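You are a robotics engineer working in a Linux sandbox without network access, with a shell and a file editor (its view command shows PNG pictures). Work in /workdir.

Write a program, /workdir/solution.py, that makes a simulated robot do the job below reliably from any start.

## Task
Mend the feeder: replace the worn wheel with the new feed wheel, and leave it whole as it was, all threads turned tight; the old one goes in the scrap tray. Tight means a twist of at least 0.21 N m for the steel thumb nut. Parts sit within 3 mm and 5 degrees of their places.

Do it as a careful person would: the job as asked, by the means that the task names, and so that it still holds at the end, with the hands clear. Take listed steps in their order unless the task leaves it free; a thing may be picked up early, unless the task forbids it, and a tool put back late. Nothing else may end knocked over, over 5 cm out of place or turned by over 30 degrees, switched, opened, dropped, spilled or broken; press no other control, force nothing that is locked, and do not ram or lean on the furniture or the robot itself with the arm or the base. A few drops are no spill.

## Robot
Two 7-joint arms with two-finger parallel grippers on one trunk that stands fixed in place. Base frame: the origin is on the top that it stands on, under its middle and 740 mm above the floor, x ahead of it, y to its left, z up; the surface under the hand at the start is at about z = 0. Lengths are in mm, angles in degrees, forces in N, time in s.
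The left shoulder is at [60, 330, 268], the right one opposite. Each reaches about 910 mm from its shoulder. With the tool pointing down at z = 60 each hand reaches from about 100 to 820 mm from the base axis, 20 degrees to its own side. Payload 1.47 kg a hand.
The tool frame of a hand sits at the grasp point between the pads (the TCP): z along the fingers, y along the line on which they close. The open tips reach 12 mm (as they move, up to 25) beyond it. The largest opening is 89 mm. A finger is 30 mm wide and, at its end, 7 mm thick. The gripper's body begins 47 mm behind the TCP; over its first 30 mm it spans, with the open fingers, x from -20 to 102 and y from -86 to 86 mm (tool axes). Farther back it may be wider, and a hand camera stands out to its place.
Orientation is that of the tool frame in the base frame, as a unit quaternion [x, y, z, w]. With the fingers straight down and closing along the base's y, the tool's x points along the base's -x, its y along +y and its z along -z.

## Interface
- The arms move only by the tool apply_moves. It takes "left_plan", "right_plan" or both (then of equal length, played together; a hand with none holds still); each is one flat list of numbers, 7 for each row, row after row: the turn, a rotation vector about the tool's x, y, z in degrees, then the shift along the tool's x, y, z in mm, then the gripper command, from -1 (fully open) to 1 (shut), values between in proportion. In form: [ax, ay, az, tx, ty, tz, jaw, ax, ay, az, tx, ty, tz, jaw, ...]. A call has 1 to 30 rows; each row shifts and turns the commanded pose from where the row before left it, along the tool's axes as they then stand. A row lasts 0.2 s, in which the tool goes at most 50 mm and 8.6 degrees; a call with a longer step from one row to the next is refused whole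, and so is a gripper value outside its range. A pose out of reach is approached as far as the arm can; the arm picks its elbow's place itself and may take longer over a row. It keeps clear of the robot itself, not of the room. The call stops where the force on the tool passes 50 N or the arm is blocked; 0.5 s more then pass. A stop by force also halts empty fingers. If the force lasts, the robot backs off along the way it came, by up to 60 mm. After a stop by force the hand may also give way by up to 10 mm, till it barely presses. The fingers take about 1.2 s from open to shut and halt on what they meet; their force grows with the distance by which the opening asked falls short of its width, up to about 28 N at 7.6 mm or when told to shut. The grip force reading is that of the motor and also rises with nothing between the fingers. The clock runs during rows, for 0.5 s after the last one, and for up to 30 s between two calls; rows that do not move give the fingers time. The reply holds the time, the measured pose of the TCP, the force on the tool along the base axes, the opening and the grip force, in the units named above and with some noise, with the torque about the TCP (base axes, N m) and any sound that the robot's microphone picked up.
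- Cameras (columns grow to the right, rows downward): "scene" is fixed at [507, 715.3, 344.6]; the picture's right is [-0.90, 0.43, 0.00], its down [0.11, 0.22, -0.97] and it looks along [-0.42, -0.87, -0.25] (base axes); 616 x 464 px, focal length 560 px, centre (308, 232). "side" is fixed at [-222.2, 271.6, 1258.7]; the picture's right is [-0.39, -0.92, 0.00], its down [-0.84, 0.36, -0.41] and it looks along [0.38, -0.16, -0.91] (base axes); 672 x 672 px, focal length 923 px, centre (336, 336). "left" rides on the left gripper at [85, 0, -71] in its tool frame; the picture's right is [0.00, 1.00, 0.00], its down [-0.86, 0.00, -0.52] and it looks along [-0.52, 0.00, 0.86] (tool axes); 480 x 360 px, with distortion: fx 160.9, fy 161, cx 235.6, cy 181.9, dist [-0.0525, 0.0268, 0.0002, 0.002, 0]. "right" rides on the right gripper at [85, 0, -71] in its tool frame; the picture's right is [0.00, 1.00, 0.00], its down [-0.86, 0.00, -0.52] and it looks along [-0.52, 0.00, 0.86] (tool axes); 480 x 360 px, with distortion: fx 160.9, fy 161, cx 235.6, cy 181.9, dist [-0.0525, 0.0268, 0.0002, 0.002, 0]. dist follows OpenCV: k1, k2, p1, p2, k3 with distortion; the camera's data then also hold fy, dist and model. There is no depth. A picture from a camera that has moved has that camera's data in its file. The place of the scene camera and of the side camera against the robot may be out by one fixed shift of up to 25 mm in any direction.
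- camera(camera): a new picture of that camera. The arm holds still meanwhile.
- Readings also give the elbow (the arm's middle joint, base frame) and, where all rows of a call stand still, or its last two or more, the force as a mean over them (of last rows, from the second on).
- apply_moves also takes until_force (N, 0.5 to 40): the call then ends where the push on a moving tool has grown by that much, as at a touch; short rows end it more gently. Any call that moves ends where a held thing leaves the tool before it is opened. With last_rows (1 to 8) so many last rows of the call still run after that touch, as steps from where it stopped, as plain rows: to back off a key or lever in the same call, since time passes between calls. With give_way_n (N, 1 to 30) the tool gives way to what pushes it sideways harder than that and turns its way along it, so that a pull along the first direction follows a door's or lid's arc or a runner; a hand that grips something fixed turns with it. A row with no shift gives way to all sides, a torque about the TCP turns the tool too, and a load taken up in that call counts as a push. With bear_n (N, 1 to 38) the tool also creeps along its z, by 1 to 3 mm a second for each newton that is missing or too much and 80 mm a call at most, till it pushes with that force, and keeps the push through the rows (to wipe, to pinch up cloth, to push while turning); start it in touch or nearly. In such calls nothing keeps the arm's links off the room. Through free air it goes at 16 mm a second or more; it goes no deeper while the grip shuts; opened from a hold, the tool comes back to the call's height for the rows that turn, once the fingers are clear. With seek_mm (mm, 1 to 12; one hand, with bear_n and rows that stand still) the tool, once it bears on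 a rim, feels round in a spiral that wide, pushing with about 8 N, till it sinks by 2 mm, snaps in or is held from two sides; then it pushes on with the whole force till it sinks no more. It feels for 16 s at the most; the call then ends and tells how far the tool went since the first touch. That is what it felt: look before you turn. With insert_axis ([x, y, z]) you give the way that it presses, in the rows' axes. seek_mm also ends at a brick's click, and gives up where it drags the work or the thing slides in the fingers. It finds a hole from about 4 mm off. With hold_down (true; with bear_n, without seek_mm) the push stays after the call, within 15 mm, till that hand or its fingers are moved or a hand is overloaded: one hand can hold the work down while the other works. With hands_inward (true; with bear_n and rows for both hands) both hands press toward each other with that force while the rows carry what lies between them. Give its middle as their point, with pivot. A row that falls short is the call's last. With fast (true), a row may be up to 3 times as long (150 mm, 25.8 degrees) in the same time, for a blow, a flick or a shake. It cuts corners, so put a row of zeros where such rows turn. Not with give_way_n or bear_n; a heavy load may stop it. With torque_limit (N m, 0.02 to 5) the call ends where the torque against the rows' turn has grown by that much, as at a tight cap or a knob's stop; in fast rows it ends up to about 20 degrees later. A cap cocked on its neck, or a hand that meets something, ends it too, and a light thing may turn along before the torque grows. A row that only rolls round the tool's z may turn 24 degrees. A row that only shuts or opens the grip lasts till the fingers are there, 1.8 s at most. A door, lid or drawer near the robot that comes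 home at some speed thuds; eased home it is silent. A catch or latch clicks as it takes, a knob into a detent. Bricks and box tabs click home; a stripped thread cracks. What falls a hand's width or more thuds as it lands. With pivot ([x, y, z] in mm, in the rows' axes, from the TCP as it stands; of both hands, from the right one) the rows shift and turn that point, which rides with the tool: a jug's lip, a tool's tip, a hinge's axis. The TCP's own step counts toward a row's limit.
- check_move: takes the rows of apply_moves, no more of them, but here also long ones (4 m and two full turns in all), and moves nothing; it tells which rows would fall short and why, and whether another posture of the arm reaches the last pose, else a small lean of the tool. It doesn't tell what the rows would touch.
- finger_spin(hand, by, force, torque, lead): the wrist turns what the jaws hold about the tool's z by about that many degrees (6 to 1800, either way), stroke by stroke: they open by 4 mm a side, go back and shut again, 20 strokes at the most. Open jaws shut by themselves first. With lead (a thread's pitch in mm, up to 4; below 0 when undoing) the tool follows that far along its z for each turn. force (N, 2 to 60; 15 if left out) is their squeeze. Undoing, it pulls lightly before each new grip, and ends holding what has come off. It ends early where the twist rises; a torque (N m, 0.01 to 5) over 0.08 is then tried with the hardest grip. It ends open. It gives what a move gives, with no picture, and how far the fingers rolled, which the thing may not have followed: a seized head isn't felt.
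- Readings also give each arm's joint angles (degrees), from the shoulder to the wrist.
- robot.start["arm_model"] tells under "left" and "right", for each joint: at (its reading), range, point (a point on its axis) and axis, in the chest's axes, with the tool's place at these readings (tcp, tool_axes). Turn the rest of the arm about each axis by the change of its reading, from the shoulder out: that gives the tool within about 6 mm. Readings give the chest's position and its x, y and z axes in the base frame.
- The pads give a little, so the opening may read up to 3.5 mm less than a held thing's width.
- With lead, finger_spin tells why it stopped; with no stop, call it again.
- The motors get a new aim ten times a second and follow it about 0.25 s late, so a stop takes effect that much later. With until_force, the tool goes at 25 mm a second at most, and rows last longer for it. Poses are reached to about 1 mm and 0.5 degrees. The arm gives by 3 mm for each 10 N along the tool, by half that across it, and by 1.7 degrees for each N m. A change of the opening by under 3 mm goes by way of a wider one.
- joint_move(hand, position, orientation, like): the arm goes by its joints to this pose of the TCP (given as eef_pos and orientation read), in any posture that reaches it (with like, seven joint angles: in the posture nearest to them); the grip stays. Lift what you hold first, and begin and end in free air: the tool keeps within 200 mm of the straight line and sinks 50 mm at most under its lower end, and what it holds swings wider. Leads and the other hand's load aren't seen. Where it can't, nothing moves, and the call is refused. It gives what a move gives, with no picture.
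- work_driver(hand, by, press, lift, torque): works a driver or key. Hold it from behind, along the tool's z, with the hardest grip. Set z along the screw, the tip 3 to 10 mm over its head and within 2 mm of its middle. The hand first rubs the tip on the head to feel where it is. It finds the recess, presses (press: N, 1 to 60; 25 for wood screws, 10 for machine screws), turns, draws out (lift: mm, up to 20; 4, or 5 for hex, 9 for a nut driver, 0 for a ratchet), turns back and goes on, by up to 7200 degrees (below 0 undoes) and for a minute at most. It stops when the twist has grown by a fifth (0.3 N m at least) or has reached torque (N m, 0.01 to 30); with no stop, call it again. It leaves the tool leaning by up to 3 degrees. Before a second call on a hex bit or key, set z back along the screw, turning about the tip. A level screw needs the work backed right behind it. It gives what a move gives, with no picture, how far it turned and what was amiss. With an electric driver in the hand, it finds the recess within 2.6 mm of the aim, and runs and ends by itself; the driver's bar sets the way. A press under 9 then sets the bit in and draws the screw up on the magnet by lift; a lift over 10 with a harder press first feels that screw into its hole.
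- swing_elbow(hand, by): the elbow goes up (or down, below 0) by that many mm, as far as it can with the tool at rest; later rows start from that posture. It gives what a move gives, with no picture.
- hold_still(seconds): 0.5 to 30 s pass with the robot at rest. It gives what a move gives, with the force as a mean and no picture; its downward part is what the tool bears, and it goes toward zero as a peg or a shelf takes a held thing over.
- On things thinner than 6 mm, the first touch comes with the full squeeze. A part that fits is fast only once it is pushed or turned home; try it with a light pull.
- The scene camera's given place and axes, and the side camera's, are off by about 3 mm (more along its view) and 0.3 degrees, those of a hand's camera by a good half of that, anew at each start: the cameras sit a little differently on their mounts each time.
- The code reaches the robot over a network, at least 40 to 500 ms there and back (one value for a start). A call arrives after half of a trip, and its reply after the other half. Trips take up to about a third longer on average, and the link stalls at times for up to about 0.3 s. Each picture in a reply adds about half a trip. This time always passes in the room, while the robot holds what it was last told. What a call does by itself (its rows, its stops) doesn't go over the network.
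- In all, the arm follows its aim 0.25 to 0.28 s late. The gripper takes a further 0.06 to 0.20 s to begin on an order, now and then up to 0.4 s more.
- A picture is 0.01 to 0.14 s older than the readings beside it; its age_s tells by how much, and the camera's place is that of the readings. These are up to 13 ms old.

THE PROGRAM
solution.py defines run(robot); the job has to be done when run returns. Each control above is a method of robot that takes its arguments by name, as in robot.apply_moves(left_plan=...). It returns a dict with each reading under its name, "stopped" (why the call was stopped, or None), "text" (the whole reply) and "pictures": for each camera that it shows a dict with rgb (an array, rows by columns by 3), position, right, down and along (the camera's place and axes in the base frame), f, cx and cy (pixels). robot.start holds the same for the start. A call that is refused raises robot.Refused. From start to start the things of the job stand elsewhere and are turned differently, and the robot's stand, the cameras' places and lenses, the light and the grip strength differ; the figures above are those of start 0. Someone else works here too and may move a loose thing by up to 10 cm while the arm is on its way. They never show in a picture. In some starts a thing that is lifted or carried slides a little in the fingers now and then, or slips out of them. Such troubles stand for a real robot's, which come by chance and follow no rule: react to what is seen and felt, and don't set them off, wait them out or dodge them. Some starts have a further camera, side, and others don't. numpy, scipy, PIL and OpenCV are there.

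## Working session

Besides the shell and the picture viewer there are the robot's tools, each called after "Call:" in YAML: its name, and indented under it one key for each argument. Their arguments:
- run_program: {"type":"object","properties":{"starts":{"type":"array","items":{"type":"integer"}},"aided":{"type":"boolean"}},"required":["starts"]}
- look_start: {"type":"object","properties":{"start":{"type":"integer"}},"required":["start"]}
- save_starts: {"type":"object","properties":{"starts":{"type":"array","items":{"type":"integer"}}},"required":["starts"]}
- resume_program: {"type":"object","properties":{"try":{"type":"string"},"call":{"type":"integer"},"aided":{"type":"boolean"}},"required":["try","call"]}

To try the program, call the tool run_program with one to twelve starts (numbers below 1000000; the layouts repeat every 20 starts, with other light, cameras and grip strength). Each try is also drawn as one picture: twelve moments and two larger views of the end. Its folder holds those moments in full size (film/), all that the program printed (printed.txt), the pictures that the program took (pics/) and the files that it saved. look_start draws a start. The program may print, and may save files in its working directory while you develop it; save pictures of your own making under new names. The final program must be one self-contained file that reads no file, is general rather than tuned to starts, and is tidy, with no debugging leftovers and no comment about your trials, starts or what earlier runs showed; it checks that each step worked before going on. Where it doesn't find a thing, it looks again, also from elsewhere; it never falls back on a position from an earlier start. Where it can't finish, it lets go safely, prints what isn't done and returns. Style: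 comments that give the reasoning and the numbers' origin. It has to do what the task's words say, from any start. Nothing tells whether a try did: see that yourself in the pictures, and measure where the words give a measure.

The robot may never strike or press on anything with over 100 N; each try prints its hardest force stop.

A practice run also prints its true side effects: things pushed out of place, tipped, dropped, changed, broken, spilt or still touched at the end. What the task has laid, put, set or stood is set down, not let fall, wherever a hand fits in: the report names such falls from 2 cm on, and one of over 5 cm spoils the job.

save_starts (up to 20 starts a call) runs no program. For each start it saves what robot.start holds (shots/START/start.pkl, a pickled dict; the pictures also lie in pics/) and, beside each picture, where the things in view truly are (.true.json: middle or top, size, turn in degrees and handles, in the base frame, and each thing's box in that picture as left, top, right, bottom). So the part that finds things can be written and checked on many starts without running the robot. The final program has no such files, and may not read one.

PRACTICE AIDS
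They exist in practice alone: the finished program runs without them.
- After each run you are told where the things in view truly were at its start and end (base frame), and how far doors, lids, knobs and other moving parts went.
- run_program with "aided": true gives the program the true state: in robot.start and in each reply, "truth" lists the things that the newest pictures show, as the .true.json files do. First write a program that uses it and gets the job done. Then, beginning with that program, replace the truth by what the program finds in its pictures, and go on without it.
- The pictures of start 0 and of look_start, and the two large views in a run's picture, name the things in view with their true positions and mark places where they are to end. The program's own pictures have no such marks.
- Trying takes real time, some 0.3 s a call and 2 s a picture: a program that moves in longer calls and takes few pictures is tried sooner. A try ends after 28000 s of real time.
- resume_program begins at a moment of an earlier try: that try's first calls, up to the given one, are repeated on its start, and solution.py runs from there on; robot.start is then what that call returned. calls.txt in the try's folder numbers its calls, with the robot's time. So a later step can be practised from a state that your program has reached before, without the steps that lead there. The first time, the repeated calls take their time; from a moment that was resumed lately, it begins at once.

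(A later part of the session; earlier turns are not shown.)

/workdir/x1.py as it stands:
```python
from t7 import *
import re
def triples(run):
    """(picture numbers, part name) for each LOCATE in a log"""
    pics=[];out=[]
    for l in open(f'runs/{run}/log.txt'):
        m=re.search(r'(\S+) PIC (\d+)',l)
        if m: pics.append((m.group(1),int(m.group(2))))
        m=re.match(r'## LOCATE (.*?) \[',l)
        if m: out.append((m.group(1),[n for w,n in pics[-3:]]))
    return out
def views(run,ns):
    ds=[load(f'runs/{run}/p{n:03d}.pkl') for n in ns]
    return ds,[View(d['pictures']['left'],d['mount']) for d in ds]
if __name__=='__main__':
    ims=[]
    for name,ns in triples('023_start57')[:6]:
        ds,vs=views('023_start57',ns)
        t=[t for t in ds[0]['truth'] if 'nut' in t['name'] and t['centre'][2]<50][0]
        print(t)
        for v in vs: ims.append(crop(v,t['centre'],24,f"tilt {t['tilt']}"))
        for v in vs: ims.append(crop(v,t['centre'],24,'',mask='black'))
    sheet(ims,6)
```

```bash
cd /workdir; sed -n 380,740p src/d_job.py
```

```text
            grip = self.choose(options, part, opening)
            if grip is not None:
                self.rescues.append(grip)
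                self.arm.set_opening(opening)
                self.arm.travel(over(grip, TRAVEL_Z))
                return self.take(part, grip, 120)
        part.state = 'lost'
        raise Mishap(f'the fingers have no room at the {part.name}')

    def carry_to(self, part, goal):
        """Bring the held part over a pose of the hand. A round part that slips bounces and rolls
        the farther the higher it was, so it goes low where nothing tall is on the way."""
        arm, table = self.arm, self.table
        tall = table.swollen(table.known(self.pieces()), part.radius + 25) > STUD_TOP
        low = part.state == 'held' and not part.is_cover and not tall[table.index(arm.route(goal))].any()
        z = LOW_Z if low else TRAVEL_Z
        arm.travel(over(goal, z), z)

    def carry_over(self, options, part):
        """Bring the held part over the best of some places; returns the hand's pose down there."""
        goal = self.choose(options, part, part.opening)
        if goal is None:
            raise Mishap(f'the hand has no room to set the {part.name} down')
        self.carry_to(part, goal)
        return goal

    def set_down(self, part, goal):
        """From above, lower the held part till it bears, and let go."""
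        arm, doubt = self.arm, 10 if part.state == 'held' else 22
        # Something may have been put there meanwhile, so the last 32 mm, more than the tray's
        # height, are felt for.
        arm.move(over(goal, goal.z + 32))
        if not arm.feel(goal.z - doubt, 3.5, 2.5) or arm.pose.z > goal.z + doubt:
            self.table.bare &= apart(self.table.cells, goal(part.hold.place)) > part.radius
            raise Mishap(f'the {part.name} did not come to bear where it should')
        part.pose = arm.pose @ part.hold
        arm.jaws(part.opening)
        part.state = 'loose' if part.state == 'held' else 'lost'
        arm.rise()

    def park(self, part):
        """Set the held part down on a free piece of the mat, as upright as the hand can lean it."""
        options = []
        for (rank, place), twist in product(enumerate(self.parking_places(part)), range(-90, 91, 45)):
            hand = setting_down(part, part.hold, place, self.arm.outward(place) + twist)
            # The cover goes on only when held one way round, so the wrist has to allow that grip.
            next_twist = wrap((hand @ part.hold).yaw - 90 - self.arm.outward(place))
            options.append((rank / 6 + 10 * (part.is_cover and abs(next_twist) > 100), hand))
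        self.set_down(part, self.carry_over(options, part))
        if part.state == 'loose' and not self.see(part, self.look(), 60):
            part.state = 'lost'

    def bring(self, part, wanted):
        """Take a part from state to state till it is as wanted."""
        next_step = {'mounted': self.unscrew if part.is_nut else self.lift_off, 'loose': self.pick_up,
                     'astray': self.rescue, 'held': self.park, 'askew': self.park, 'lost': self.locate}
        for _ in range(20):
            if wanted():
                return
            next_step[part.state](part)
        raise Mishap(f'the {part.name} cannot be got to lie as it has to')

    # ---- taking the feeder apart

    def working_grip(self, part, pose):
        """The grip on the feeder: across the cover's handle, or along the wire at the shaft."""
        yaws = (-90,) if part.is_cover else (self.feeder.yaw, self.feeder.yaw + 180)
        return min((grip_on(part, pose, yaw) for yaw in yaws), key=lambda hand: abs(self.arm.twist(hand)))

    def lift_off(self, part):
        grip = self.working_grip(part, part.pose)
        self.arm.set_opening(part.opening)
        self.arm.travel(over(grip, TRAVEL_Z))
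        self.take(part, grip, STUD_TOP + 3)

    def grip_nut(self, nut, twist):
        """Take a new grip on a nut on its stud, with the wrist at this twist."""
        arm = self.arm
        grip = grip_on(nut, nut.pose, arm.outward(nut.pose.place) + twist)
        if np.linalg.norm(arm.pose.place - grip.place) < 8:
            arm.jaws(nut.width + 8)
            arm.play(arm.roll(arm.twist(arm.pose) - twist))
            arm.settle(grip)
        else:
            arm.set_opening(nut.opening)
            arm.travel(over(grip, TRAVEL_Z))
            self.reach_round(nut, grip)
        self.close_on(nut)

    def count_turns(self, nut, turns):
        nut.turns = np.clip(turns, 0, THREAD_TURNS + .5)
        nut.pose = self.seat(nut).moved((0, 0, THREAD_PITCH * nut.turns))

    def stroke(self, nut, direction):
        """Turn a nut by one swing of the wrist, down for direction 1 and up for -1. The fingers
        stay shut. Returns whether it went stiff."""
        arm, swing = self.arm, 2 * WRIST_SWING * direction
        self.grip_nut(nut, swing / 2)
        # A free nut takes next to no twist, and the reading's noise is 0.03 N m.
        stiff = arm.play(arm.roll(swing, sink=THREAD_PITCH * swing / 360), torque_limit=.15)
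        self.count_turns(nut, nut.turns + (arm.twist(arm.pose) - swing / 2) / 360)
        return bool(stiff)

    def unscrew(self, nut):
        arm = self.arm
        for _ in range(24):
            if self.stroke(nut, -1):
                # The pads slide over its knurls till they meet one squarely, which breaks it loose.
                arm.play(arm.roll(arm.twist(arm.pose) - WRIST_SWING, 12))
            # Near the thread's end a light pull after each stroke tells when it is off.
            if nut.turns > THREAD_TURNS - 1.6 and not arm.feel(arm.pose.z + 6, 3.5, 1) and self.squarely_held(nut):
                return self.carry(nut)
        raise Mishap(f'the {nut.name} does not come off')

    def take_off(self, part):
        self.bring(part, lambda: part.state == 'loose')

    def in_tray(self, pose):
        return np.all(np.abs(self.tray.inverse()(pose.place)) < (*np.array(TRAY_SIZE) / 2 - 10, TRAY_RIM + 10))

    def lay_in_tray(self, part):
        """Set the held part down in the tray, which may have been moved since it was last seen."""
        for _ in range(5):
            planned = self.tray
            shifts, yaws = ((0, 0), (0, 20), (0, -20), (12, 0), (-12, 0)), planned.yaw + np.arange(0, 360, 30)
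            options = [(np.hypot(*shift) / 12, setting_down(part, part.hold, planned((*shift, TRAY_FLOOR)), yaw))
                       for shift, yaw in product(shifts, yaws)]
            goal = self.carry_over(options, part)
            self.arm.rise()
            if not self.see_tray(self.look()):
                self.find_tray()
            if apart(self.tray.place, planned.place) < 8 and abs(wrap(self.tray.yaw - planned.yaw, 180)) < 8:
                self.carry_to(part, goal)
                return self.set_down(part, goal)
        raise Mishap('the tray is not where it was seen')

    def scrap(self, part):
        try:
            self.bring(part, lambda: part.state == 'held' or part.state == 'loose' and self.in_tray(part.pose))
        except Mishap:
            # Having fallen into a corner of the tray, it leaves no room for the fingers and may stay.
            if not self.in_hand() and self.in_tray(part.pose):
                return
            raise
        if self.in_hand():
            self.lay_in_tray(part)
        view = self.look()
        if not self.see_tray(view):
            self.find_tray()
        if not any(map(self.in_tray, spot_round(view, part, TRAY_FLOOR, part.pose.place, 60))):
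            part.state = 'lost'
            self.locate(part)
            if not self.in_tray(part.pose):
                raise Mishap('the worn wheel does not lie in the tray')

    # ---- putting it together

    def fetch(self, part):
        """Get a part into the hand, held as it has to go on the feeder."""
        self.bring(part, lambda: part.state == 'held' and fits_feeder(part, part.hold))

    def measure_in_hand(self, part):
        """See how the wheel or the cover lies in the fingers, since it may have slid on the way."""
        view = self.look()
        pose, found, _ = fit_edges([view], part, self.arm.pose @ part.hold, (3, 3, 3, 4, 4, 3 * part.is_cover))
        hold = self.arm.pose.inverse() @ (by_its_bore(view, part, pose) if part.is_wheel else pose)
        if found < .45 or not fits_feeder(part, hold):
            raise Mishap(f'the {part.name} has shifted in the fingers')
        part.hold = hold

    def lower_to_pin(self, part, yaw, pin_top):
        """From above, bring the held part over its seat, with its underside 3 mm over the pin."""
        goal = hand_pose((0, 0, 0), yaw).putting(part.hold.place, at_height(self.seat(part).place, pin_top + 3))
        self.arm.settle(over(goal, goal.z + 10))
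        if not self.arm.feel(goal.z, 4):
            self.arm.settle(goal)

    def sits(self, part):
        """Whether a part is seen on its seat rather than above it, from one side or another."""
        arm, seat = self.arm, self.seat(part)
        # A round part on its pin can be off only in height.
        doubt = (2, 2, 3, 2, 2, 2) if part.is_cover else (.3, .3, 5, 0, 0, 0)
        for twist in arm.twist(arm.pose), -60, 60:
            arm.travel(hand_pose(at_height(arm.pose.place, TRAVEL_Z), arm.outward(seat.place) + twist))
            view = self.look()
            pose, found, _ = max((fit_edges([view], part, seat.moved((0, 0, up)), doubt) for up in (0, 9, 18)),
                                 key=lambda fit: fit[1])
            print('CHECK', part.name, pose.place - seat.place, round(pose.tilt, 1), round(found, 2))
            # A miss leaves the cover at least 3 mm high, the wheel 17 and the collar 21.
            if found > .15 and pose.z - seat.z < (1.8 if part.is_cover else 3 if part.is_nut else 10):
                return True
        return False

    def put_on(self, part):
        arm, seat = self.arm, self.seat(part)
        self.fetch(part)
        grip = self.working_grip(part, seat)
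        self.carry_to(part, grip)
        yaw = grip.yaw
        if part is not self.collar:
            self.measure_in_hand(part)
            yaw += wrap(seat.yaw - (grip @ part.hold).yaw, part.period)
        self.lower_to_pin(part, yaw, STUD_TOP if part.is_cover else SHAFT_TOP)
        home = seat.z + part.hold.z
        # A miss leaves the wheel on the hex, the collar on the shaft, and the cover on a stud or,
        # only 3 mm high, on a shaft. In the last case the studs already guide it.
        for _ in range(4):
            arm.feel(home - 6, 4)
            high = arm.pose.z - home
            if high < (1.8 if part.is_cover else 8):
                break
            arm.seek(4 if high > 6 else 1.5)
        if arm.pose.z - home > 8:
            raise Mishap(f'the {part.name} does not go on')
        arm.jaws(part.opening)
        part.state, part.pose = 'mounted', seat
        if not self.sits(part):
            part.state = 'lost'
            raise Mishap(f'the {part.name} does not sit')

    def start_thread(self, nut):
        """Set a nut on its stud and turn it till the thread has caught."""
        arm, stud = self.arm, self.seat(nut).place
        self.fetch(nut)
        yaw = arm.outward(stud) + WRIST_SWING
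        self.carry_to(nut, hand_pose(stud, yaw))
        for _ in range(3):
            self.lower_to_pin(nut, yaw, STUD_TOP)
            # The nut goes over the stud's tip by only a millimetre; lower down it is beside the stud.
            if not arm.feel(STUD_TOP - 5 + nut.hold.z, 3.5, 1):
                break
            arm.seek(4)
            arm.play(arm.roll(2 * WRIST_SWING), bear_n=3)
            if arm.feel(arm.pose.z + 5, 3.5, 1):
                nut.state, arm.load_width = 'mounted', None
                return self.count_turns(nut, THREAD_TURNS - 2 * WRIST_SWING / 360)
            arm.move(over(arm.pose, arm.pose.z + 10))
            arm.play(arm.roll(-2 * WRIST_SWING))
        raise Mishap(f'the {nut.name} does not catch on its thread')

    def screw_on(self, nut):
        if nut.state != 'mounted':
            self.start_thread(nut)
        for _ in range(16):
            # It may drag for a moment on the way; it is down only when the turns are made as well.
            if self.stroke(nut, 1) and nut.turns < 1.5:
                break
        print('TURNS', nut.turns)
        self.count_turns(nut, 0)
        self.arm.jaws(nut.opening)
        if not self.sits(nut):
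            nut.state = 'lost'
            raise Mishap(f'the {nut.name} does not run down to the cover')

    def tighten(self, nut):
        """Roll the shut fingers on in small steps till the nut has borne enough.

        Friction alone gives about 0.1 N m; the twist peaks for some 20 degrees in every 45, where
        the pads climb a knurl. Readings are noisy, so four in a row are averaged.
        """
        arm, twists = self.arm, []
        if nut.state != 'mounted':
            self.screw_on(nut)
        self.grip_nut(nut, WRIST_SWING / 2)
        for step in range(45):
            arm.play(arm.roll(3.5))
            twists.append(arm.read('wrist_torque')[2])
            borne = np.convolve(twists, np.ones(4) / 4).max()
            if step >= 26 and borne > TIGHT + .04:
                break
        print('TWISTS', np.round(twists, 2), borne)
        arm.jaws(nut.opening)
        arm.rise()
        if borne < TIGHT + .02:
            raise Mishap(f'the {nut.name} bore only {borne:.2f} N m')

    # ---- the whole

    def unfold(self):
        # With the elbow up and the wrist unwound, the left arm reaches the whole table.
        self.arm.unfold(hand_pose((290, 100, 350), 0), (45, -30, 0, 130, 0, 80, 45))

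    def make_ready(self):
        # The tray may stand right beside the right arm's column. With that arm's elbow swung out
        # and its shoulder turned to the back, the left hand can still come down there.
        right = Arm(self.robot, 'right', self.table)
        right.unfold(hand_pose((350, -480, 350), -70), (60, -63, -45, 120, -42, 108, 89))
        self.unfold()

    def in_hand(self):
        return next((part for part in self.parts if part.state in ('held', 'askew')), None)

    def recover(self):
        """After a mishap, learn whether the hand still holds its part, and get back into free air."""
        arm, part = self.arm, self.in_hand()
        first_mishap = part and part.state == 'held'
        if part:
            arm.jaws(0)
            if arm.width > 5:
                part.state, arm.load_width = 'askew', arm.width
            else:
                part.state, part.pose = 'lost', arm.pose @ part.hold
        elif arm.jaw > .99:
            arm.jaws(min(arm.width + 12, 89))
        if arm.pose.z < TRAVEL_Z - 5 and arm.feel(TRAVEL_Z, 12, 5) and arm.load_width:
            arm.jaws(part.opening)   # the part is caught on its pin
            part.state, part.pose = 'lost', arm.pose @ part.hold
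        # A move may have fallen short because of the posture that the arm had worked itself into.
        # Unfolding takes the hand high up, so with a part in it that is left for a second mishap.
        if not (first_mishap and self.in_hand()):
            with suppress(self.robot.Refused):
                self.unfold()

    def let_go(self):
        """Set down what is held, on a free place or else right below the hand."""
        arm, part = self.arm, self.in_hand()
        if part and not self.attempt(partial(self.park, part), 2) and self.in_hand():
            arm.load_width = None
            arm.feel(20, 4, 5)
            arm.jaws(part.opening)
            part.state = 'lost'
        arm.rise()

    def steps(self):
        yield 'get the arms ready', self.make_ready
        yield 'find the feeder, the new wheel and the tray', self.survey
        for verb, step, parts in (('take off', self.take_off, (*self.nuts, self.cover, self.collar)),
                                  ('scrap', self.scrap, (self.worn,)),
                                  ('put on', self.put_on, (self.wheel, self.collar, self.cover)),
                                  ('screw on', self.screw_on, self.nuts),
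                                  ('tighten', self.tighten, self.nuts)):
            for part in parts:
                yield f'{verb} the {part.name}', partial(step, part)

    def attempt(self, step, tries):
        for again in range(tries):
            try:
                if again:
                    self.recover()
                step()
                return True
            except (Mishap, self.robot.Refused) as trouble:
                print(f'Trouble: {trouble}.')
        return False


def run(robot):
    job = Job(robot)
    steps = list(job.steps())
    for number, (_, step) in enumerate(steps):
        if not job.attempt(step, 6):
            job.attempt(job.recover, 1)
            job.attempt(job.let_go, 2)
            print('Not done: ' + '; '.join(name for name, _ in steps[number:]) + '.')
            return
    print('The feeder is mended.')
```

```bash
cd /workdir; cat src/b_see.py; cat src/z_dbg.py src/z_drop.py
```

```text
# ---------------------------------------------------------------------------------------- seeing

# Where the wide open fingers are in the hand camera's picture.
OPEN_FINGERS = np.int32([[(155, 195), (190, 195), (190, 285), (70, 285)],
                         [(325, 195), (288, 195), (288, 285), (410, 285)]])


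class View:
    """A picture of the hand camera, with the means to project points into it."""

    def __init__(self, picture, mount):
        rgb = picture['rgb'].astype(np.float32)
        rgb[280:] = 0   # the gripper's own body, which mirrors the mat
        # The mat fills much of every picture, so it serves as the grey card.
        hue, saturation, _ = cv2.split(cv2.cvtColor(rgb / 255, cv2.COLOR_RGB2HSV))
        mat = (hue > 100) & (hue < 190) & (saturation > .18)
        if mat.mean() > .03:
            gains = np.float32(MAT) / np.median(rgb[mat], axis=0)
            rgb = np.minimum(rgb * gains, 255 * gains.min())   # what is burnt out stays white
        self.rgb = rgb / 255
        u, _, vt = np.linalg.svd(np.array([picture[k] for k in ('right', 'down', 'along')], float))
        self.given_axes, self.given_place = u @ vt, np.array(picture['position'], float)
        self.focal = np.array([picture['f'], picture.get('fy', picture['f'])])
        self.centre = np.array([picture['cx'], picture['cy']])
        self.distortion = picture.get('dist', np.zeros(5))
        self.set_mount(mount)

    def set_mount(self, mount):
        """mount: how the camera truly sits against its given pose; a shift and a turn, in its axes."""
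        self.place = self.given_place + mount[:3] @ self.given_axes
        self.axes = Rotation.from_rotvec(mount[3:], degrees=True).as_matrix() @ self.given_axes

    def project(self, points):
        q = (points - self.place) @ self.axes.T
        depth = np.maximum(q[..., 2], 1.)
        x, y = q[..., 0] / depth, q[..., 1] / depth
        r2 = np.minimum(x * x + y * y, 4)   # beyond the picture's corners the lens model means nothing
        k1, k2, p1, p2, k3 = self.distortion
        gain = 1 + r2 * (k1 + r2 * (k2 + r2 * k3))
        pixels = np.stack([x * gain + 2 * p1 * x * y + p2 * (r2 + 2 * x * x),
                           y * gain + 2 * p2 * x * y + p1 * (r2 + 2 * y * y)], -1)
        return pixels * self.focal + self.centre

    def colours(self, points):
        """The colours seen at a 2-D array of points; black outside the picture."""
        return sample(self.rgb, self.project(points))

    def contrast(self, colour):
        """A grey picture in which things of this colour stand out from what is round them."""
        if colour == 'brass':
            # Its top is often far brighter than its side, so brightness is divided out.
            return (self.rgb[..., 0] - self.rgb[..., 2]) / (self.rgb.sum(-1) + .1)
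        if colour == 'brown':
            # It lies between the green of the mat and the red of the tray, so only the hue tells.
            return cv2.GaussianBlur(np.float32(coloured(self.rgb, colour)), (0, 0), .8)
        weights = {'yellow': (.5, .5, -1), 'orange': (1, -.5, -.5), 'black': (0, -1, 0)}[colour]
        # The lens blurs light, not grey levels; with this power an edge stays where it is.
        return self.rgb ** 1.4 @ np.float32(weights)


def sample(picture, pixels):
    return cv2.remap(picture, np.ascontiguousarray(pixels, np.float32), None, cv2.INTER_LINEAR)


def coloured(rgb, colour):
    hsv = cv2.cvtColor(rgb, cv2.COLOR_RGB2HSV)
    if colour == 'black':
        # Black steel may shine grey, but it is never as green or as bright as the mat.
        value = hsv[..., 2]
        return (value > .005) & (value < .42) & (rgb[..., 1] - rgb[..., 0] < .02 + .08 * value) \
            & (rgb[..., 0] - rgb[..., 2] < .04)
    hsv[..., 0] = (hsv[..., 0] + 60) % 360 - 60
    return np.any([np.all((hsv >= low) & (hsv <= high), -1)
                   for name, (low, high) in COLOURS.items() if name.endswith(colour)], 0)


def patches(view, colour, z, near, reach, step):
    """The box round each patch of a colour, taken to lie at z: middle, short and long side, the
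    short side's bearing, and how much of the box the patch's hull fills."""
    k = np.arange(-reach, reach, step)
    points = grid(near[0] + k, near[1] + k)
    mask = coloured(view.colours(at_height(points, z)), colour).astype(np.uint8)
    mask = cv2.morphologyEx(mask, cv2.MORPH_OPEN, np.ones((3, 3), np.uint8))
    for contour in cv2.findContours(mask, cv2.RETR_EXTERNAL, cv2.CHAIN_APPROX_SIMPLE)[0]:
        hull = cv2.convexHull(points[contour[:, 0, 1], contour[:, 0, 0]].astype(np.float32))
        middle, (a, b), angle = cv2.minAreaRect(hull)
        if min(a, b) > 8:
            yield (np.array(middle), min(a, b) + step, max(a, b) + step,
                   angle if a < b else angle + 90, cv2.contourArea(hull) / (a * b))


def circles(middle, radii, count=48):
    """Level circles round a point, one in each row."""
    return middle + at_height([ring(radius, count) for radius in radii], 0)


def share(view, colour, points):
    return coloured(view.colours(points), colour).mean()


def outline_of(part):
    """Points along the edges of a part's top face, in its frame; their outward normals; how far
    the side face goes down from each; and 1 or -1 as the part's colour lies inside or outside."""
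    thickness = part.top - part.bottom
    if part.is_cover:
        a, b = np.array(COVER_SIZE) / 2
        rows = [(s * a, t, s, 0, thickness, 1) for s in (1, -1) for t in np.arange(4 - b, b - 3, 3)]
        rows += [(t, s * b, 0, s, thickness, 1) for s in (1, -1) for t in np.arange(4 - a, a - 3, 3)]
    else:
        # Grooves and knurls make the round parts look half a millimetre smaller.
        edges = [(part.radius - .5, thickness, 1)] + [(HUB_RADIUS, 0, -1)] * part.is_wheel
        rows = [(*radius * normal, *normal, depth, sense) for radius, depth, sense in edges for normal in ring(1)]
    rows = np.array(rows)
    return at_height(rows, part.top), at_height(rows[:, 2:], 0), rows[:, 4], rows[:, 5]


def outline_in(view, outline, pose):
    """Where an outline lies in a picture, and the direction there in which the part's colour ends."""
    points, normals, depth, sense = outline
    points, normals, up = pose(points), normals @ pose.axes.T, pose.axes[:, 2]
    # Where the camera sees a side face, the silhouette is that face's lower edge.
    facing = np.sum((view.place - points) * normals, 1) > 0
    points -= (facing * depth)[:, None] * up
    pixels = view.project(points)
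    along = view.project(points + .05 * np.cross(up, normals)) - pixels
    along /= np.maximum(np.linalg.norm(along, axis=1, keepdims=True), 1e-9)
    return pixels, along[:, ::-1] * (-1, 1) * sense[:, None]


def edges_near(contrast, pixels, directions, reach):
    """The steepest fall of a contrast picture within reach (px) of each point, and which are real."""
    offsets = np.arange(-reach - 2, reach + 2.1, .25)
    line = pixels[:, None] + offsets[:, None] * directions[:, None]
    profile = map_coordinates(contrast, [line[..., 1], line[..., 0]], order=1, cval=np.nan)
    fall = -4 * gaussian_filter1d(profile, 3, axis=1, order=1, mode='nearest')
    in_picture = np.isfinite(fall).all(1)
    fall = np.nan_to_num(fall)
    peak = 8 + np.argmax(fall[:, 8:-8], 1)
    a, b, c = (fall[np.arange(len(fall)), peak + i] for i in (-1, 0, 1))
    # A hidden stretch of the outline shows only noise, far weaker than the stretches in view.
    real = in_picture & (b >= np.maximum(a, c)) & (b > max(.008, .2 * np.percentile(b, 80)))
    offset = offsets[peak] + .125 * (a - c) / np.minimum(a - 2 * b + c, -1e-9)
    return pixels + offset[:, None] * directions, real


def fit_edges(views, part, guess, doubt, calibrate=False):
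    """Fit the outline of a part whose pose is nearly known to its edges in one or more pictures.

    doubt: how far the guess may be off along and about x, y and z. Returns the pose, the share of
    the outline that was found within half a pixel, and (with calibrate) the camera's mount.
    """
    outline = outline_of(part)
    contrasts = [view.contrast(part.colour) for view in views]
    # Unknown are the pose, how far blur moves all edges outward (px), and perhaps the mount, which
    # the robot's description puts within about 2 mm and 0.2 degrees.
    doubt = np.r_[doubt, .3, [2, 2, 2, .25, .25, .25] * calibrate]

    def predict(x):
        for view in views:
            if calibrate:
                view.set_mount(x[7:])
            yield outline_in(view, outline, guess.moved(x[:3], x[3:6]))

    def misses(x):
        return np.concatenate([(np.sum((edge - pixels) * directions, 1) - x[6])[real]
                               for (edge, real), (pixels, directions) in zip(found, predict(x))])

    def rough_cost(u):
        return np.r_[misses(u * doubt), u]

    def fine_cost(u):
        # Edges are good to a quarter pixel; the logarithm keeps false ones from pulling.
        miss = misses(u * doubt) / .25
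        return np.r_[.5 * np.sign(miss) * np.sqrt(np.log1p(miss ** 2)), u]

    u = np.zeros(len(doubt))
    for reach in (7, 4, 2, 2) if part.is_cover else (4, 3, 2):
        found = [edges_near(c, *where, reach) for c, where in zip(contrasts, predict(u * doubt))]
        # A rough start has many points far from their edges, so first let all of them pull.
        if reach > 2:
            u = least_squares(rough_cost, u, loss='soft_l1').x
        u = least_squares(fine_cost, u).x
    x = u * doubt
    return guess.moved(x[:3], x[3:6]), np.sum(np.abs(misses(x)) < .5) / (len(outline[0]) * len(views)), x[7:]


def by_its_bore(view, wheel, pose):
    """A wheel's pose turned so that its x points at a corner of the hex bore. On a circle between
    flats and corners the bore shows six times, so the phase of the sixth harmonic tells."""
    grey = view.colours(pose(circles((0, 0, wheel.top), BORE_RADIUS + np.array([-.4, 0, .4]), 72))).mean((0, 2))
    darkness = -np.minimum(grey, np.percentile(grey, 70))   # without the glints on the bore's edge
    return pose @ Pose((0, 0, 0), -np.degrees(np.angle(np.fft.rfft(darkness)[6])) / 6)


def spot_cover(view, cover, floor, near):
    """The pose of the cover lying flat on this level, if the picture shows all of it, or None."""
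    for middle, short, long, yaw, fill in patches(view, 'yellow', floor + cover.top, near, 450, 2.):
        # The steel deck mirrors the cover and may add to the patch.
        if -16 < short - COVER_SIZE[0] < 36 and -16 < long - COVER_SIZE[1] < 36 and fill > .8:
            pose, found, _ = fit_edges([view], cover, Pose([*middle, floor], yaw), (5, 5, 0, 0, 0, 3))
            # The stud holes, or the nuts over them, tell its one long side from the other.
            poses = pose, pose @ Pose((0, 0, 0), 180)
            holes = np.vstack([circles((*stud, cover.top), (1, 2, 3)) for stud in STUDS])
            light = [view.colours(way(holes)).mean() for way in poses]
            if found > .3 and 0 < min(light) < .85 * max(light):
                return poses[np.argmin(light)]
    return None


def spot_round(view, part, floor, near, reach):
    """The poses of the round parts of this kind that stand upright on this level, nearest first."""
    size = 2 * part.radius
    guesses = [near[:2]]
    for middle, short, long, _, _ in patches(view, part.colour, floor + part.middle[2], near, reach, 1.):
        # Seen aslant, a part looks longer by its height times the slant.
        if .7 * size < short < 1.25 * size and long < 1.25 * size + part.top * apart(middle, view.place) / view.place[2]:
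            guesses.append(middle)
    poses = []
    for guess in guesses:
        pose, found, _ = fit_edges([view], part, Pose([*guess, floor]), (5, 5, 0, 0, 0, 0))
        face = pose(circles((0, 0, part.top), part.radius * np.array([.72, .8])))
        beyond = part.radius + part.top * apart(guess, view.place) / view.place[2]
        # The leaflet shows all these parts too, but on white paper.
        if found > .3 and share(view, part.colour, face) > .4 \
                and share(view, 'red' if floor else 'mat', circles(pose.place, (beyond + 6, beyond + 12))) > .25:
            poses.append(by_its_bore(view, part, pose) if part.is_wheel else pose)
    return sorted(poses, key=lambda pose: apart(pose.place, near))


def spot_tray(view):
    """The tray's pose and whether all of it is in view, or None."""
    best = None
    for middle, short, long, yaw, _ in patches(view, 'red', TRAY_RIM, view.place, 500, 2.):
        # The near walls add some 5 mm to the rim's size.
        error = abs(short - 5 - TRAY_SIZE[0]) + abs(long - 5 - TRAY_SIZE[1])
        if short > 60 and error < 80 and (best is None or error < best[0]):
            best = error, Pose([*middle, 0], yaw)
    return best and (best[1], best[0] < 18)


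def on_leaflet(ys, zs):
    return np.array([(z / LEAFLET_SLOPE, y, z) for y, z in product(ys, zs)])


def spot_leaflet(views, feeder):
    """The leaflet's pose: that in which the mat ends along its lower and its sloping edges."""
    mats = [np.float32(coloured(view.rgb, 'mat')) for view in views]

    def rim(inset):
        end = LEAFLET_LENGTH / 2 - inset
        lower = on_leaflet(np.linspace(-end, end, 15), (0,)) + (inset, 0, 0)
        return np.vstack([lower, on_leaflet((-end, end), range(20, 120, 20))])

    # Guesses of x, y and yaw: first coarse ones all over the room behind the motor, then fine ones.
    best = np.array([*feeder((200, 0, 0))[:2], 0])
    for steps, inset in ((10, 25, 3), 16), ((2, 5, .5), 4):
        guesses = best + steps * box(range(-9, 10), range(-12, 13), range(-8, 9))
        axes, scores = Rotation.from_euler('Z', guesses[:, 2:], degrees=True).as_matrix(), 0
        for sign, (view, mat) in product((1, -1), zip(views, mats)):
            points = at_height(guesses, 0)[:, None] + rim(-sign * inset) @ axes.transpose(0, 2, 1)
            scores += sign * sample(mat, view.project(points)).sum(1)
        best = guesses[scores > scores.max() - 1].mean(0)
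    return Pose(at_height(best, 0), best[2])


class Search:
    """The search for a part that may lie anyhow, in pictures from several sides.

    A guess is a row of the part's middle, yaw, pitch and roll. Its score is the share of its
    silhouette that runs along an edge with the part's colour inside; about 0.8 if it is right.
    """

    def __init__(self, part, views, scenery, ground):
        """scenery: convex pieces, lowest first, each with whether it might be taken for the part.
        ground: tells how high the known things reach at some points."""
        self.part, self.views, self.ground, self.masks = part, views, ground, []
        self.random = np.random.default_rng()
        for view in views:
            blank = np.zeros(view.rgb.shape[:2], np.float32)
            for points, alike in scenery:
                cv2.fillConvexPoly(blank, cv2.convexHull(np.int32(view.project(points).round())), float(alike))
            cv2.fillPoly(blank, OPEN_FINGERS, 1.)
            self.masks.append(cv2.GaussianBlur(coloured(view.rgb, part.colour) * (1 - blank), (0, 0), .7))
        if part.is_cover:
            corners = np.array([(1, -1), (1, 1), (-1, 1), (-1, -1)]) * COVER_SIZE / 2
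            sides = np.linspace(corners, np.roll(corners, -1, 0), 9, axis=1).reshape(-1, 2)
            rims, normals = [at_height(sides, z) for z in (part.bottom, part.top)], np.repeat(ring(1, 4), 9, 0)
        else:
            # Their edges are rounded, so they look a little smaller than they are.
            rims, normals = part.points.reshape(-1, 24, 3), ring(1, 24)
            rims = rims - at_height(.4 * normals, 0) + np.sign(part.middle - rims) * (0, 0, 1.2)
        self.rims, self.normals = np.array(rims) - part.middle, at_height(normals, 0)

    def slopes(self, view, blur):
        """For each pixel the direction in which the part's colour falls off, of length 1 on an edge."""
        # The new wheel's side may lie in deep shade, like that of the collar.
        contrast = view.contrast('brass' if self.part.colour == 'orange' else self.part.colour)
        slope = -np.dstack(np.gradient(cv2.GaussianBlur(contrast, (0, 0), blur))[::-1])
        size = 2 * int(2 * blur) + 3
        steepest = cv2.dilate(np.linalg.norm(slope, axis=-1), np.ones((size, size)))
        return slope / (steepest + .004 / blur)[..., None]   # the added slope is that of the grain

    def silhouettes(self, view, middles, axes):
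        """In each direction round the part's axis, the pixel of the rim that stands out farthest."""
        to_camera = (view.place - middles)[:, None] @ axes - self.rims[0]
        outward = self.normals * np.abs(to_camera[..., 2:])
        outward[..., 2] = -np.sign(to_camera[..., 2]) * np.sum(to_camera * self.normals, -1)
        farthest = np.einsum('gnk,rnk->gnr', outward, self.rims).argmax(-1)
        points = self.rims[farthest, np.arange(len(self.normals))]
        return view.project(middles[:, None] + points @ axes.transpose(0, 2, 1))

    def scores(self, guesses, slopes):
        axes, scores = Rotation.from_euler('ZYX', guesses[:, 3:], degrees=True).as_matrix(), []
        inset = .15 if self.part.is_wheel else .25   # a wheel's colour is only that of its tyre
        for view, slope, mask in zip(self.views, slopes, self.masks):
            corners = self.silhouettes(view, guesses[:, :3], axes)
            sides = corners - np.roll(corners, 1, 1)
            edge, normals = corners - sides / 2, sides[..., ::-1] * (1, -1)
            radii = edge - edge.mean(1, keepdims=True)
            normals *= np.sign(np.sum(normals * radii, (1, 2), keepdims=True))
            fits = np.maximum(np.sum(sample(slope, edge) * normals, -1), 0) * sample(mask, edge - inset * radii)
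            scores.append(fits.sum(1) / (np.linalg.norm(sides, axis=-1).sum(1) + 1e-6))
        points = guesses[:, None, :3] + self.rims.reshape(-1, 3)[::2] @ axes.transpose(0, 2, 1)
        sunk = np.max(self.ground(points) - points[..., 2], 1)
        # In all but its three best pictures it may be hidden, but it can't be inside another thing.
        return np.sort(scores, 0)[-3:].mean(0) - .03 * np.clip(sunk - 3, 0, 12)

    def climb(self, guesses, free=1):
        """Better the best guesses by small steps at random, in ever sharper pictures. Returns the
        score and pose of the very best. free: 1 for each column that may change."""
        radius = self.part.radius
        coarse = max(1, radius / 26)
        for keep, blur, step in ((200, 2.5 * coarse, 4 * coarse), (50, 2, 3), (20, .8, 1), (10, .8, .4)):
            slopes = [self.slopes(view, blur) for view in self.views]
            guesses = guesses[np.argsort(-self.scores(guesses, slopes))[:keep]]
            for _ in range(8):
                shape = len(guesses), 1000 // keep
                steps = self.random.normal(0, step, (*shape, 6)) * np.linspace(0, 1, shape[1])[:, None]
                tried = guesses[:, None] + steps * np.repeat((1, 120 / radius), 3) * free
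                scores = self.scores(tried.reshape(-1, 6), slopes).reshape(shape)
                guesses = tried[np.arange(len(tried)), scores.argmax(1)]
        best = guesses[scores.max(1).argmax()]
        return scores.max(), Pose((0, 0, 0), *best[3:]).putting(self.part.middle, best[:3])

    def anyhow(self, places, count=4000):
        """The best pose in any attitude, starting from those places at which its colour shows."""
        # A spot of about its size counts, a wide expanse of the colour does not.
        spots = [np.subtract(*(cv2.GaussianBlur(mask, (0, 0), k * self.part.radius) for k in (.25, .75)))
                 for mask in self.masks]
        votes = sum(sample(spot.clip(0), view.project(places)) for view, spot in zip(self.views, spots))
        votes = votes.ravel().astype(float) ** 4 + 1e-12
        middles = self.random.choice(places.reshape(-1, 3), count, p=votes / votes.sum())
        widest = (180, 35, 35) if self.part.is_cover else (180, 180, 0)
        return self.climb(np.c_[middles, self.random.uniform(-1, 1, (count, 3)) * widest])

    def resting(self, near, floor, pitch):
        """The best pose near a point among those that rest on a level floor with this pitch."""
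        part, pose = self.part, Pose((0, 0, 0), 0, pitch)
        z = floor + pose(part.middle)[2] - part.lowest(pose) - 1.2 * np.sin(np.radians(pitch))   # on a rounded edge
        guesses = np.array([(*near[:2], z, yaw, pitch, 0) for yaw in range(0, 360, 15)])
        score, pose = self.climb(guesses, (1, 1, 0, 1, 0, 0))
        if part.colour == 'brass' and pitch == 0:
            # Its silhouette is much the same in any attitude, but only upright it shows its dark bore.
            greys = [view.colours(pose(circles((0, 0, part.top), (1, 7.5)))).mean((1, 2)) for view in self.views]
            score += .15 * np.mean([bore < .7 * face for bore, face in greys]) - .05
        return score, pose


# ---- development wrapper
import pickle as _pk, sys as _sys, builtins as _bi, traceback as _tb
_LOG = open('log.txt', 'w')
_N = [0, 0., 0]
def _log(*a): _LOG.write(' '.join(map(str, a)) + '\n'); _LOG.flush()
def print(*a):
    _log('##', *a)
    if not str(a[0]).isupper(): _bi.print(f'[{_N[1]:.0f} #{_N[0]}]', *a)
def _where():
    f = _sys._getframe(2); n = []
    while f:
        if f.f_code.co_name not in ('play', '<lambda>', 'attempt', 'run', '_run', '<module>', '<genexpr>', 'call', '<listcomp>', 'bring') and f.f_globals is globals(): n.append(f.f_code.co_name)
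        f = f.f_back
    return '>'.join(n[::-1])
class _Spy:
    def __init__(s, r): s.r = r; s.start = r.start; s.Refused = r.Refused; s.last = r.start
    def __getattr__(s, name):
        def call(**kw):
            _N[0] += 1
            try: r = getattr(s.r, name)(**kw)
            except s.r.Refused as e:
                _log(_N[0], _where(), name, 'REFUSED', e); raise
            if name == 'camera':
                _N[2] += 1
                r2 = dict(r); l = s.last
                r2['pose'] = (np.array(l['left_eef_pos']), Rotation.from_quat(l['left_orientation']).as_matrix(), l['left_gripper_width']); r2['mount'] = _JOB[0].mount; r2['where'] = _where()
                _p = lambda q: q and (q.place, q.axes); r2['feeder'] = _p(_JOB[0].feeder); r2['tray'] = _p(_JOB[0].tray); r2['parts'] = [(p.state, _p(p.pose)) for p in _JOB[0].parts]
                _pk.dump(r2, open('p%03d.pkl' % _N[2], 'wb'))
                _log(_N[0], _where(), 'PIC', _N[2], [(t['name'][-6:], *map(int, t['centre']), int(t['yaw']), t['tilt']) for t in r.get('truth', []) if 'centre' in t and t['name'] not in ('leaflet', 'pinch roller')])
            elif name == 'check_move':
                if 'fall short' in r['text']: _log(_N[0], _where(), 'CHK', r['text'][26:110].replace('\n', ' '))
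            else:
                s.last = r; _N[1] = r['time_s']; h = 'right' if 'right_plan' in kw or kw.get('hand') == 'right' else 'left'
                R = Rotation.from_quat(r[h + '_orientation']).as_matrix()
                extra = {k: r[k] for k in r if not k.startswith(('left_', 'right_', 'chest', 'left j', 'right j')) and k not in ('stopped', 'text', 'time_s', 'pictures', 'truth', 'arm_model', 'stops so far', 'head pan, tilt')}
                _log(_N[0], f"[{r['time_s']:.1f}]", _where(), r[h + '_eef_pos'], 'h%.1f' % (bearing(R[:2, 1]) + 90), 'tl', (R[:2, 2] * 57.3).round(1), 'F', r[h + '_wrist_force'], 'Tz', r[h + '_wrist_torque'][2], 'w', r[h + '_gripper_width'], 'g', r[h + '_grasp_force'], 'J', ','.join('%.0f' % j for j in r[h + '_joint angles']), ('STOP ' + r['stopped'][11:130]) if r['stopped'] else '', extra or '')
            return r
        return call
_JOB = []
_init = Job.__init__
def _init2(self, robot): _init(self, robot); _JOB.append(self)
Job.__init__ = _init2
_run = run
def run(robot):
    np.set_printoptions(precision=2, suppress=True, linewidth=250)
    try: _run(_Spy(robot))
    except Exception:
        _log(_tb.format_exc()); raise
    finally:
        j = _JOB[0]; _pk.dump(dict(bare=j.table.bare, mount=j.mount), open('end.pkl', 'wb'))


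# ---- slips on purpose
import random as _r
_rng = _r.Random()
_CHANCE = .5
_S = dict(z=None, wait=None, left={})
_carry, _play = Job.carry, Arm.play
def _carry2(job, part):
    _carry(job, part)
    key = part.name, job.worn.placed and job.worn.pose.z > 20
    _S['z'] = None
    if part.state == 'held' and key not in _S['left']:
        _S['left'][key] = 1
        if _rng.random() < _CHANCE: _S.update(z=job.arm.pose.z + _rng.uniform(25, 40), wait=_rng.choice([0, 1, 2, 3, 4, 6, 8, 11, 14]), part=part)
Job.carry = _carry2
def _play2(arm, rows, **guard):
    if _S['z'] is not None and arm.load_width:
        pose = arm.pose
        for k, row in enumerate(rows[:26]):
            pose = pose @ Pose(row[3:6], axes=Rotation.from_rotvec(row[:3], degrees=True).as_matrix())
            if pose.z > _S['z']: _S['z'] = -100
            if _S['z'] == -100:
                _S['wait'] -= 1
                if _S['wait'] < 0:
                    _S['z'] = None
                    rows = [list(r) for r in rows[:k + 6]]
                    rows += [[0] * 6 + [1.] for _ in range(k + 9 - len(rows))]
                    for r in rows[k:k + 3]: r[6] = 1 - 2 * (arm.load_width + 8) / 89
                    print('DROP', _S['part'].name, _JOB[0].feeder.inverse()(pose.place))
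                    _play(arm, rows)
                    raise Mishap('the part slipped in the fingers')
    return _play(arm, rows, **guard)
Arm.play = _play2
```

```bash
cd /workdir; ls runs | tail -20; cat lg.sh; cat x5.py x7.py; cat ed.py; cat t7.py
```

```text
026_start83
026_start86
026_start91
026_start93
026_start94
026_start96
026_start97
027_start100
027_start101
027_start102
027_start103
027_start104
027_start105
027_start106
027_start107
027_start108
027_start109
027_start110
027_start111
028_start104
#!/bin/bash
# lg.sh run from to
awk -v a=$2 -v b=$3 '{ if ($1+0>0) n=$1+0; if (n>=a && n<=b) print }' runs/$1/log.txt | sed -E 's/the force on the tool changed.*/touch/; s/; the commanded pose.*//; s/^([0-9]+ (\[[0-9.]+\] )?)([a-z_]+>)*([a-z_]+>[a-z_]+>[a-z_]+)/\1\4/; s/\{.stopped in.*//' | cut -c1-${4:-200}
from x1 import *
import x1,builtins
C=load('v/cases.pkl'); sel=sys.argv[1] if len(sys.argv)>1 else ''
def leaflet_of(run):
    for n in range(1,8):
        for t in load(f'runs/{run}/p{n:03d}.pkl').get('truth',[]):
            if t['name']=='leaflet': return Pose([*t['centre'][:2],0],t['yaw']+90)@Pose((-96.5,0,0))
    d=load(f'runs/{run}/p007.pkl'); return spot_leaflet(views(run,range(1,6))[1],Pose(d['feeder'][0]))
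def setup(run,ns,name):
    ds,vs=views(run,ns); d=ds[0]
    job=Job.__new__(Job); job.parts=PARTS; job.table=Table(); job.table.bare=load(f'runs/{run}/end.pkl')['bare']
    *job.nuts,job.cover,job.collar,job.worn,job.wheel=PARTS
    P=lambda q: q and Pose(q[0],axes=q[1])
    job.feeder,job.tray=P(d['feeder']),P(d['tray'])
    for p,(s,q) in zip(PARTS,d['parts']): p.state,p.pose=s,P(q)
    job.leaflet=leaflet_of(run); job.table.note_leaflet(job.leaflet)
    return job,vs,next(p for p in PARTS if p.name==name),d
import t7
LOG=[]
t7.print=lambda *a: LOG.append(' '.join(map(str,a[1:])).replace('np.float32','').replace('np.float64',''))
if __name__=='__main__':
  for run,name,ns,t,key in C:
    if sel not in name: continue
    job,vs,part,d=setup(run,ns,name); t0=time.time()
    s,pose=job.likeliest_pose(part,vs,[])
    c=pose((0,0,part.points[:,2].max()/2))
    print(run[2:3],run[-2:],name[-6:],ns[0],'' if key[3] else 'far',t and np.array(t['centre']).astype(int),t and t['tilt'],'|','%.2f'%s,'t%.0f'%pose.tilt,t and (c-t['centre']).round(1) if t else c.round(),'%.0fs'%(time.time()-t0),LOG[-1],flush=True)
from x5 import *
def room_table(job,part,options,opening=None):
    table=job.table; hand=hand_points(opening or part.opening)
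    K=table.known(job.pieces(part)); U=table.unknown(job.pieces())
    out=[]
    maps={m:(table.swollen(K,m),table.swollen(U,m)) for m in (0,2.5,5,12)}
    for cost,pose in options:
        pts=np.vstack([over(pose,pose.z+up)(hand) for up in ((0,20,50) if pose.lean<-5 else (0,))]); c=table.index(pts)
        r={m:(int((pts[:,2]<k[c]+1).sum()),int((pts[:,2]<u[c]+1).sum())) for m,(k,u) in maps.items()}
        out.append((cost,pose,r))
    return out,K,U
if __name__=='__main__':
    job,vs,part,d=setup('023_start53',[12],'feed wheel')
    job.arm=Arm.__new__(Arm); job.arm.shoulder=np.array([60.,330.])
    job.worn.state='lost'
    print(part.state,part.pose.place,part.pose.yaw)
    out,K,U=room_table(job,part,job.grips(part))
    for cost,pose,r in out:
        if sum(r[0])<25: print('%.1f'%cost,'yaw %.0f tw %.0f lean %.0f'%(pose.yaw,job.arm.twist(pose),pose.lean),r)
    im=np.dstack([K,U,job.table.bare*80]).astype(np.uint8)[::-1,::-1]
    cv2.imwrite('v/a.png',cv2.resize(im,None,fx=2,fy=2,interpolation=cv2.INTER_NEAREST))
class Ed:
    def __init__(s,f): s.f='/workdir/src/'+f; s.s=open(s.f).read()
    def __enter__(s): return s
    def __call__(s,a,b):
        assert s.s.count(a)==1,(s.s.count(a),a)
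        s.s=s.s.replace(a,b)
    def between(s,a,b,new):
        i=s.s.index(a); j=s.s.index(b,i); s.s=s.s[:i]+new+s.s[j:]
    def __exit__(s,t,*a):
        if t is None: open(s.f,'w').write(s.s)
import pickle,glob,json,time,sys
exec(open('dev.py').read())
np.set_printoptions(precision=2,suppress=True,linewidth=200)
PARTS=feeder_parts(); nut,_,cover,collar,worn,wheel=PARTS
BY={'steel thumb nut':nut,'feeder cover':cover,'brass collar':collar,'worn wheel':worn,'feed wheel':wheel}
def load(f): return pickle.load(open(f,'rb'))
def sheet(ims,cols=5,out='v/a.png'):
    while len(ims)%cols: ims.append(0*ims[0])
    cv2.imwrite(out,np.vstack([np.hstack(ims[i:i+cols]) for i in range(0,len(ims),cols)]))
def crop(v,c,half,name='',pts=(),size=240,mask=None):
    c=v.project(np.array(c,float)).astype(int); x0,y0=np.clip(c-half,0,(480-2*half,360-2*half)); k=size/(2*half)
    im=np.clip(v.rgb[y0:y0+2*half,x0:x0+2*half,::-1]**.7*255,0,255).astype(np.uint8)
    if mask: im=im.copy(); im[coloured(v.rgb,mask)[y0:y0+2*half,x0:x0+2*half],0]=200
    im=cv2.resize(im,(size,size),interpolation=cv2.INTER_CUBIC)
    for p in pts: cv2.circle(im,tuple(((p-[x0,y0]+.5)*k).astype(int).tolist()),1,(255,0,255),-1)
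    cv2.putText(im,name,(2,12),0,.4,(255,255,255)); return im
```

```bash
cd /workdir; ls runs/027* | head -40; for d in runs/027*100*; do grep -n '##' $d/log.txt | cut -c1-220; done
```

```text
runs/027_start100:
calls.txt
end.pkl
film
film.png
log.txt
p001.pkl
p002.pkl
p003.pkl
p004.pkl
p005.pkl
p006.pkl
p007.pkl
p008.pkl
p009.pkl
p010.pkl
p011.pkl
p012.pkl
p013.pkl
p014.pkl
p015.pkl
p016.pkl
p017.pkl
p018.pkl
p019.pkl
p020.pkl
p021.pkl
p022.pkl
p023.pkl
p024.pkl
p025.pkl
p026.pkl
p027.pkl
p028.pkl
p029.pkl
p030.pkl
p031.pkl
p032.pkl
p033.pkl
pics
86:## Trouble: the part slipped in the fingers.
101:## SEARCH 0.79 13 [(np.float64(0.73), 0, 0), (np.float64(0.59), 50, -1), (np.float64(0.51), 90, -1), (np.float64(0.64), 180, 0)]
102:## LOCATE first thumb nut [202.37 -56.45  11.  ] 0 0 0.73
172:## Trouble: the part slipped in the fingers.
187:## SEARCH 0.59 88 [(np.float64(0.47), 0, 0), (np.float64(0.46), 50, -1), (np.float64(0.55), 90, -1), (np.float64(0.4), 180, 0)]
188:## LOCATE second thumb nut [106.81 255.78  12.8 ] 90 -82 0.55
198:## SEARCH 0.59 90 [(np.float64(0.47), 0, 0), (np.float64(0.5), 50, -1), (np.float64(0.56), 90, -1), (np.float64(0.37), 180, 0)]
199:## LOCATE second thumb nut [105.68 255.57  12.8 ] 90 -86 0.56
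200:## Trouble: the fingers have no room at the second thumb nut.
214:## SEARCH 0.59 91 [(np.float64(0.46), 0, 0), (np.float64(0.47), 50, -1), (np.float64(0.54), 90, -1), (np.float64(0.36), 180, 0)]
215:## LOCATE second thumb nut [107.31 255.84  12.8 ] 90 -83 0.54
216:## Trouble: the fingers have no room at the second thumb nut.
229:## SEARCH 0.57 91 [(np.float64(0.45), 0, 0), (np.float64(0.48), 50, -1), (np.float64(0.55), 90, -1), (np.float64(0.36), 180, 0)]
230:## LOCATE second thumb nut [105.72 255.36  12.8 ] 90 -85 0.55
231:## Trouble: the fingers have no room at the second thumb nut.
244:## SEARCH 0.57 91 [(np.float64(0.44), 0, 0), (np.float64(0.49), 50, -1), (np.float64(0.53), 90, -1), (np.float64(0.36), 180, 0)]
245:## LOCATE second thumb nut [105.26 255.53  12.8 ] 90 -90 0.53
246:## Trouble: the fingers have no room at the second thumb nut.
259:## SEARCH 0.61 91 [(np.float64(0.45), 0, 0), (np.float64(0.5), 50, -1), (np.float64(0.57), 90, -1), (np.float64(0.37), 180, 0)]
260:## LOCATE second thumb nut [105.42 255.2   12.8 ] 90 -86 0.57
261:## Trouble: the fingers have no room at the second thumb nut.
265:## Not done: take off the second thumb nut; take off the cover; take off the collar; scrap the worn wheel; put on the feed wheel; put on the collar; put on the cover; screw on the first thumb nut; screw on the second
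```

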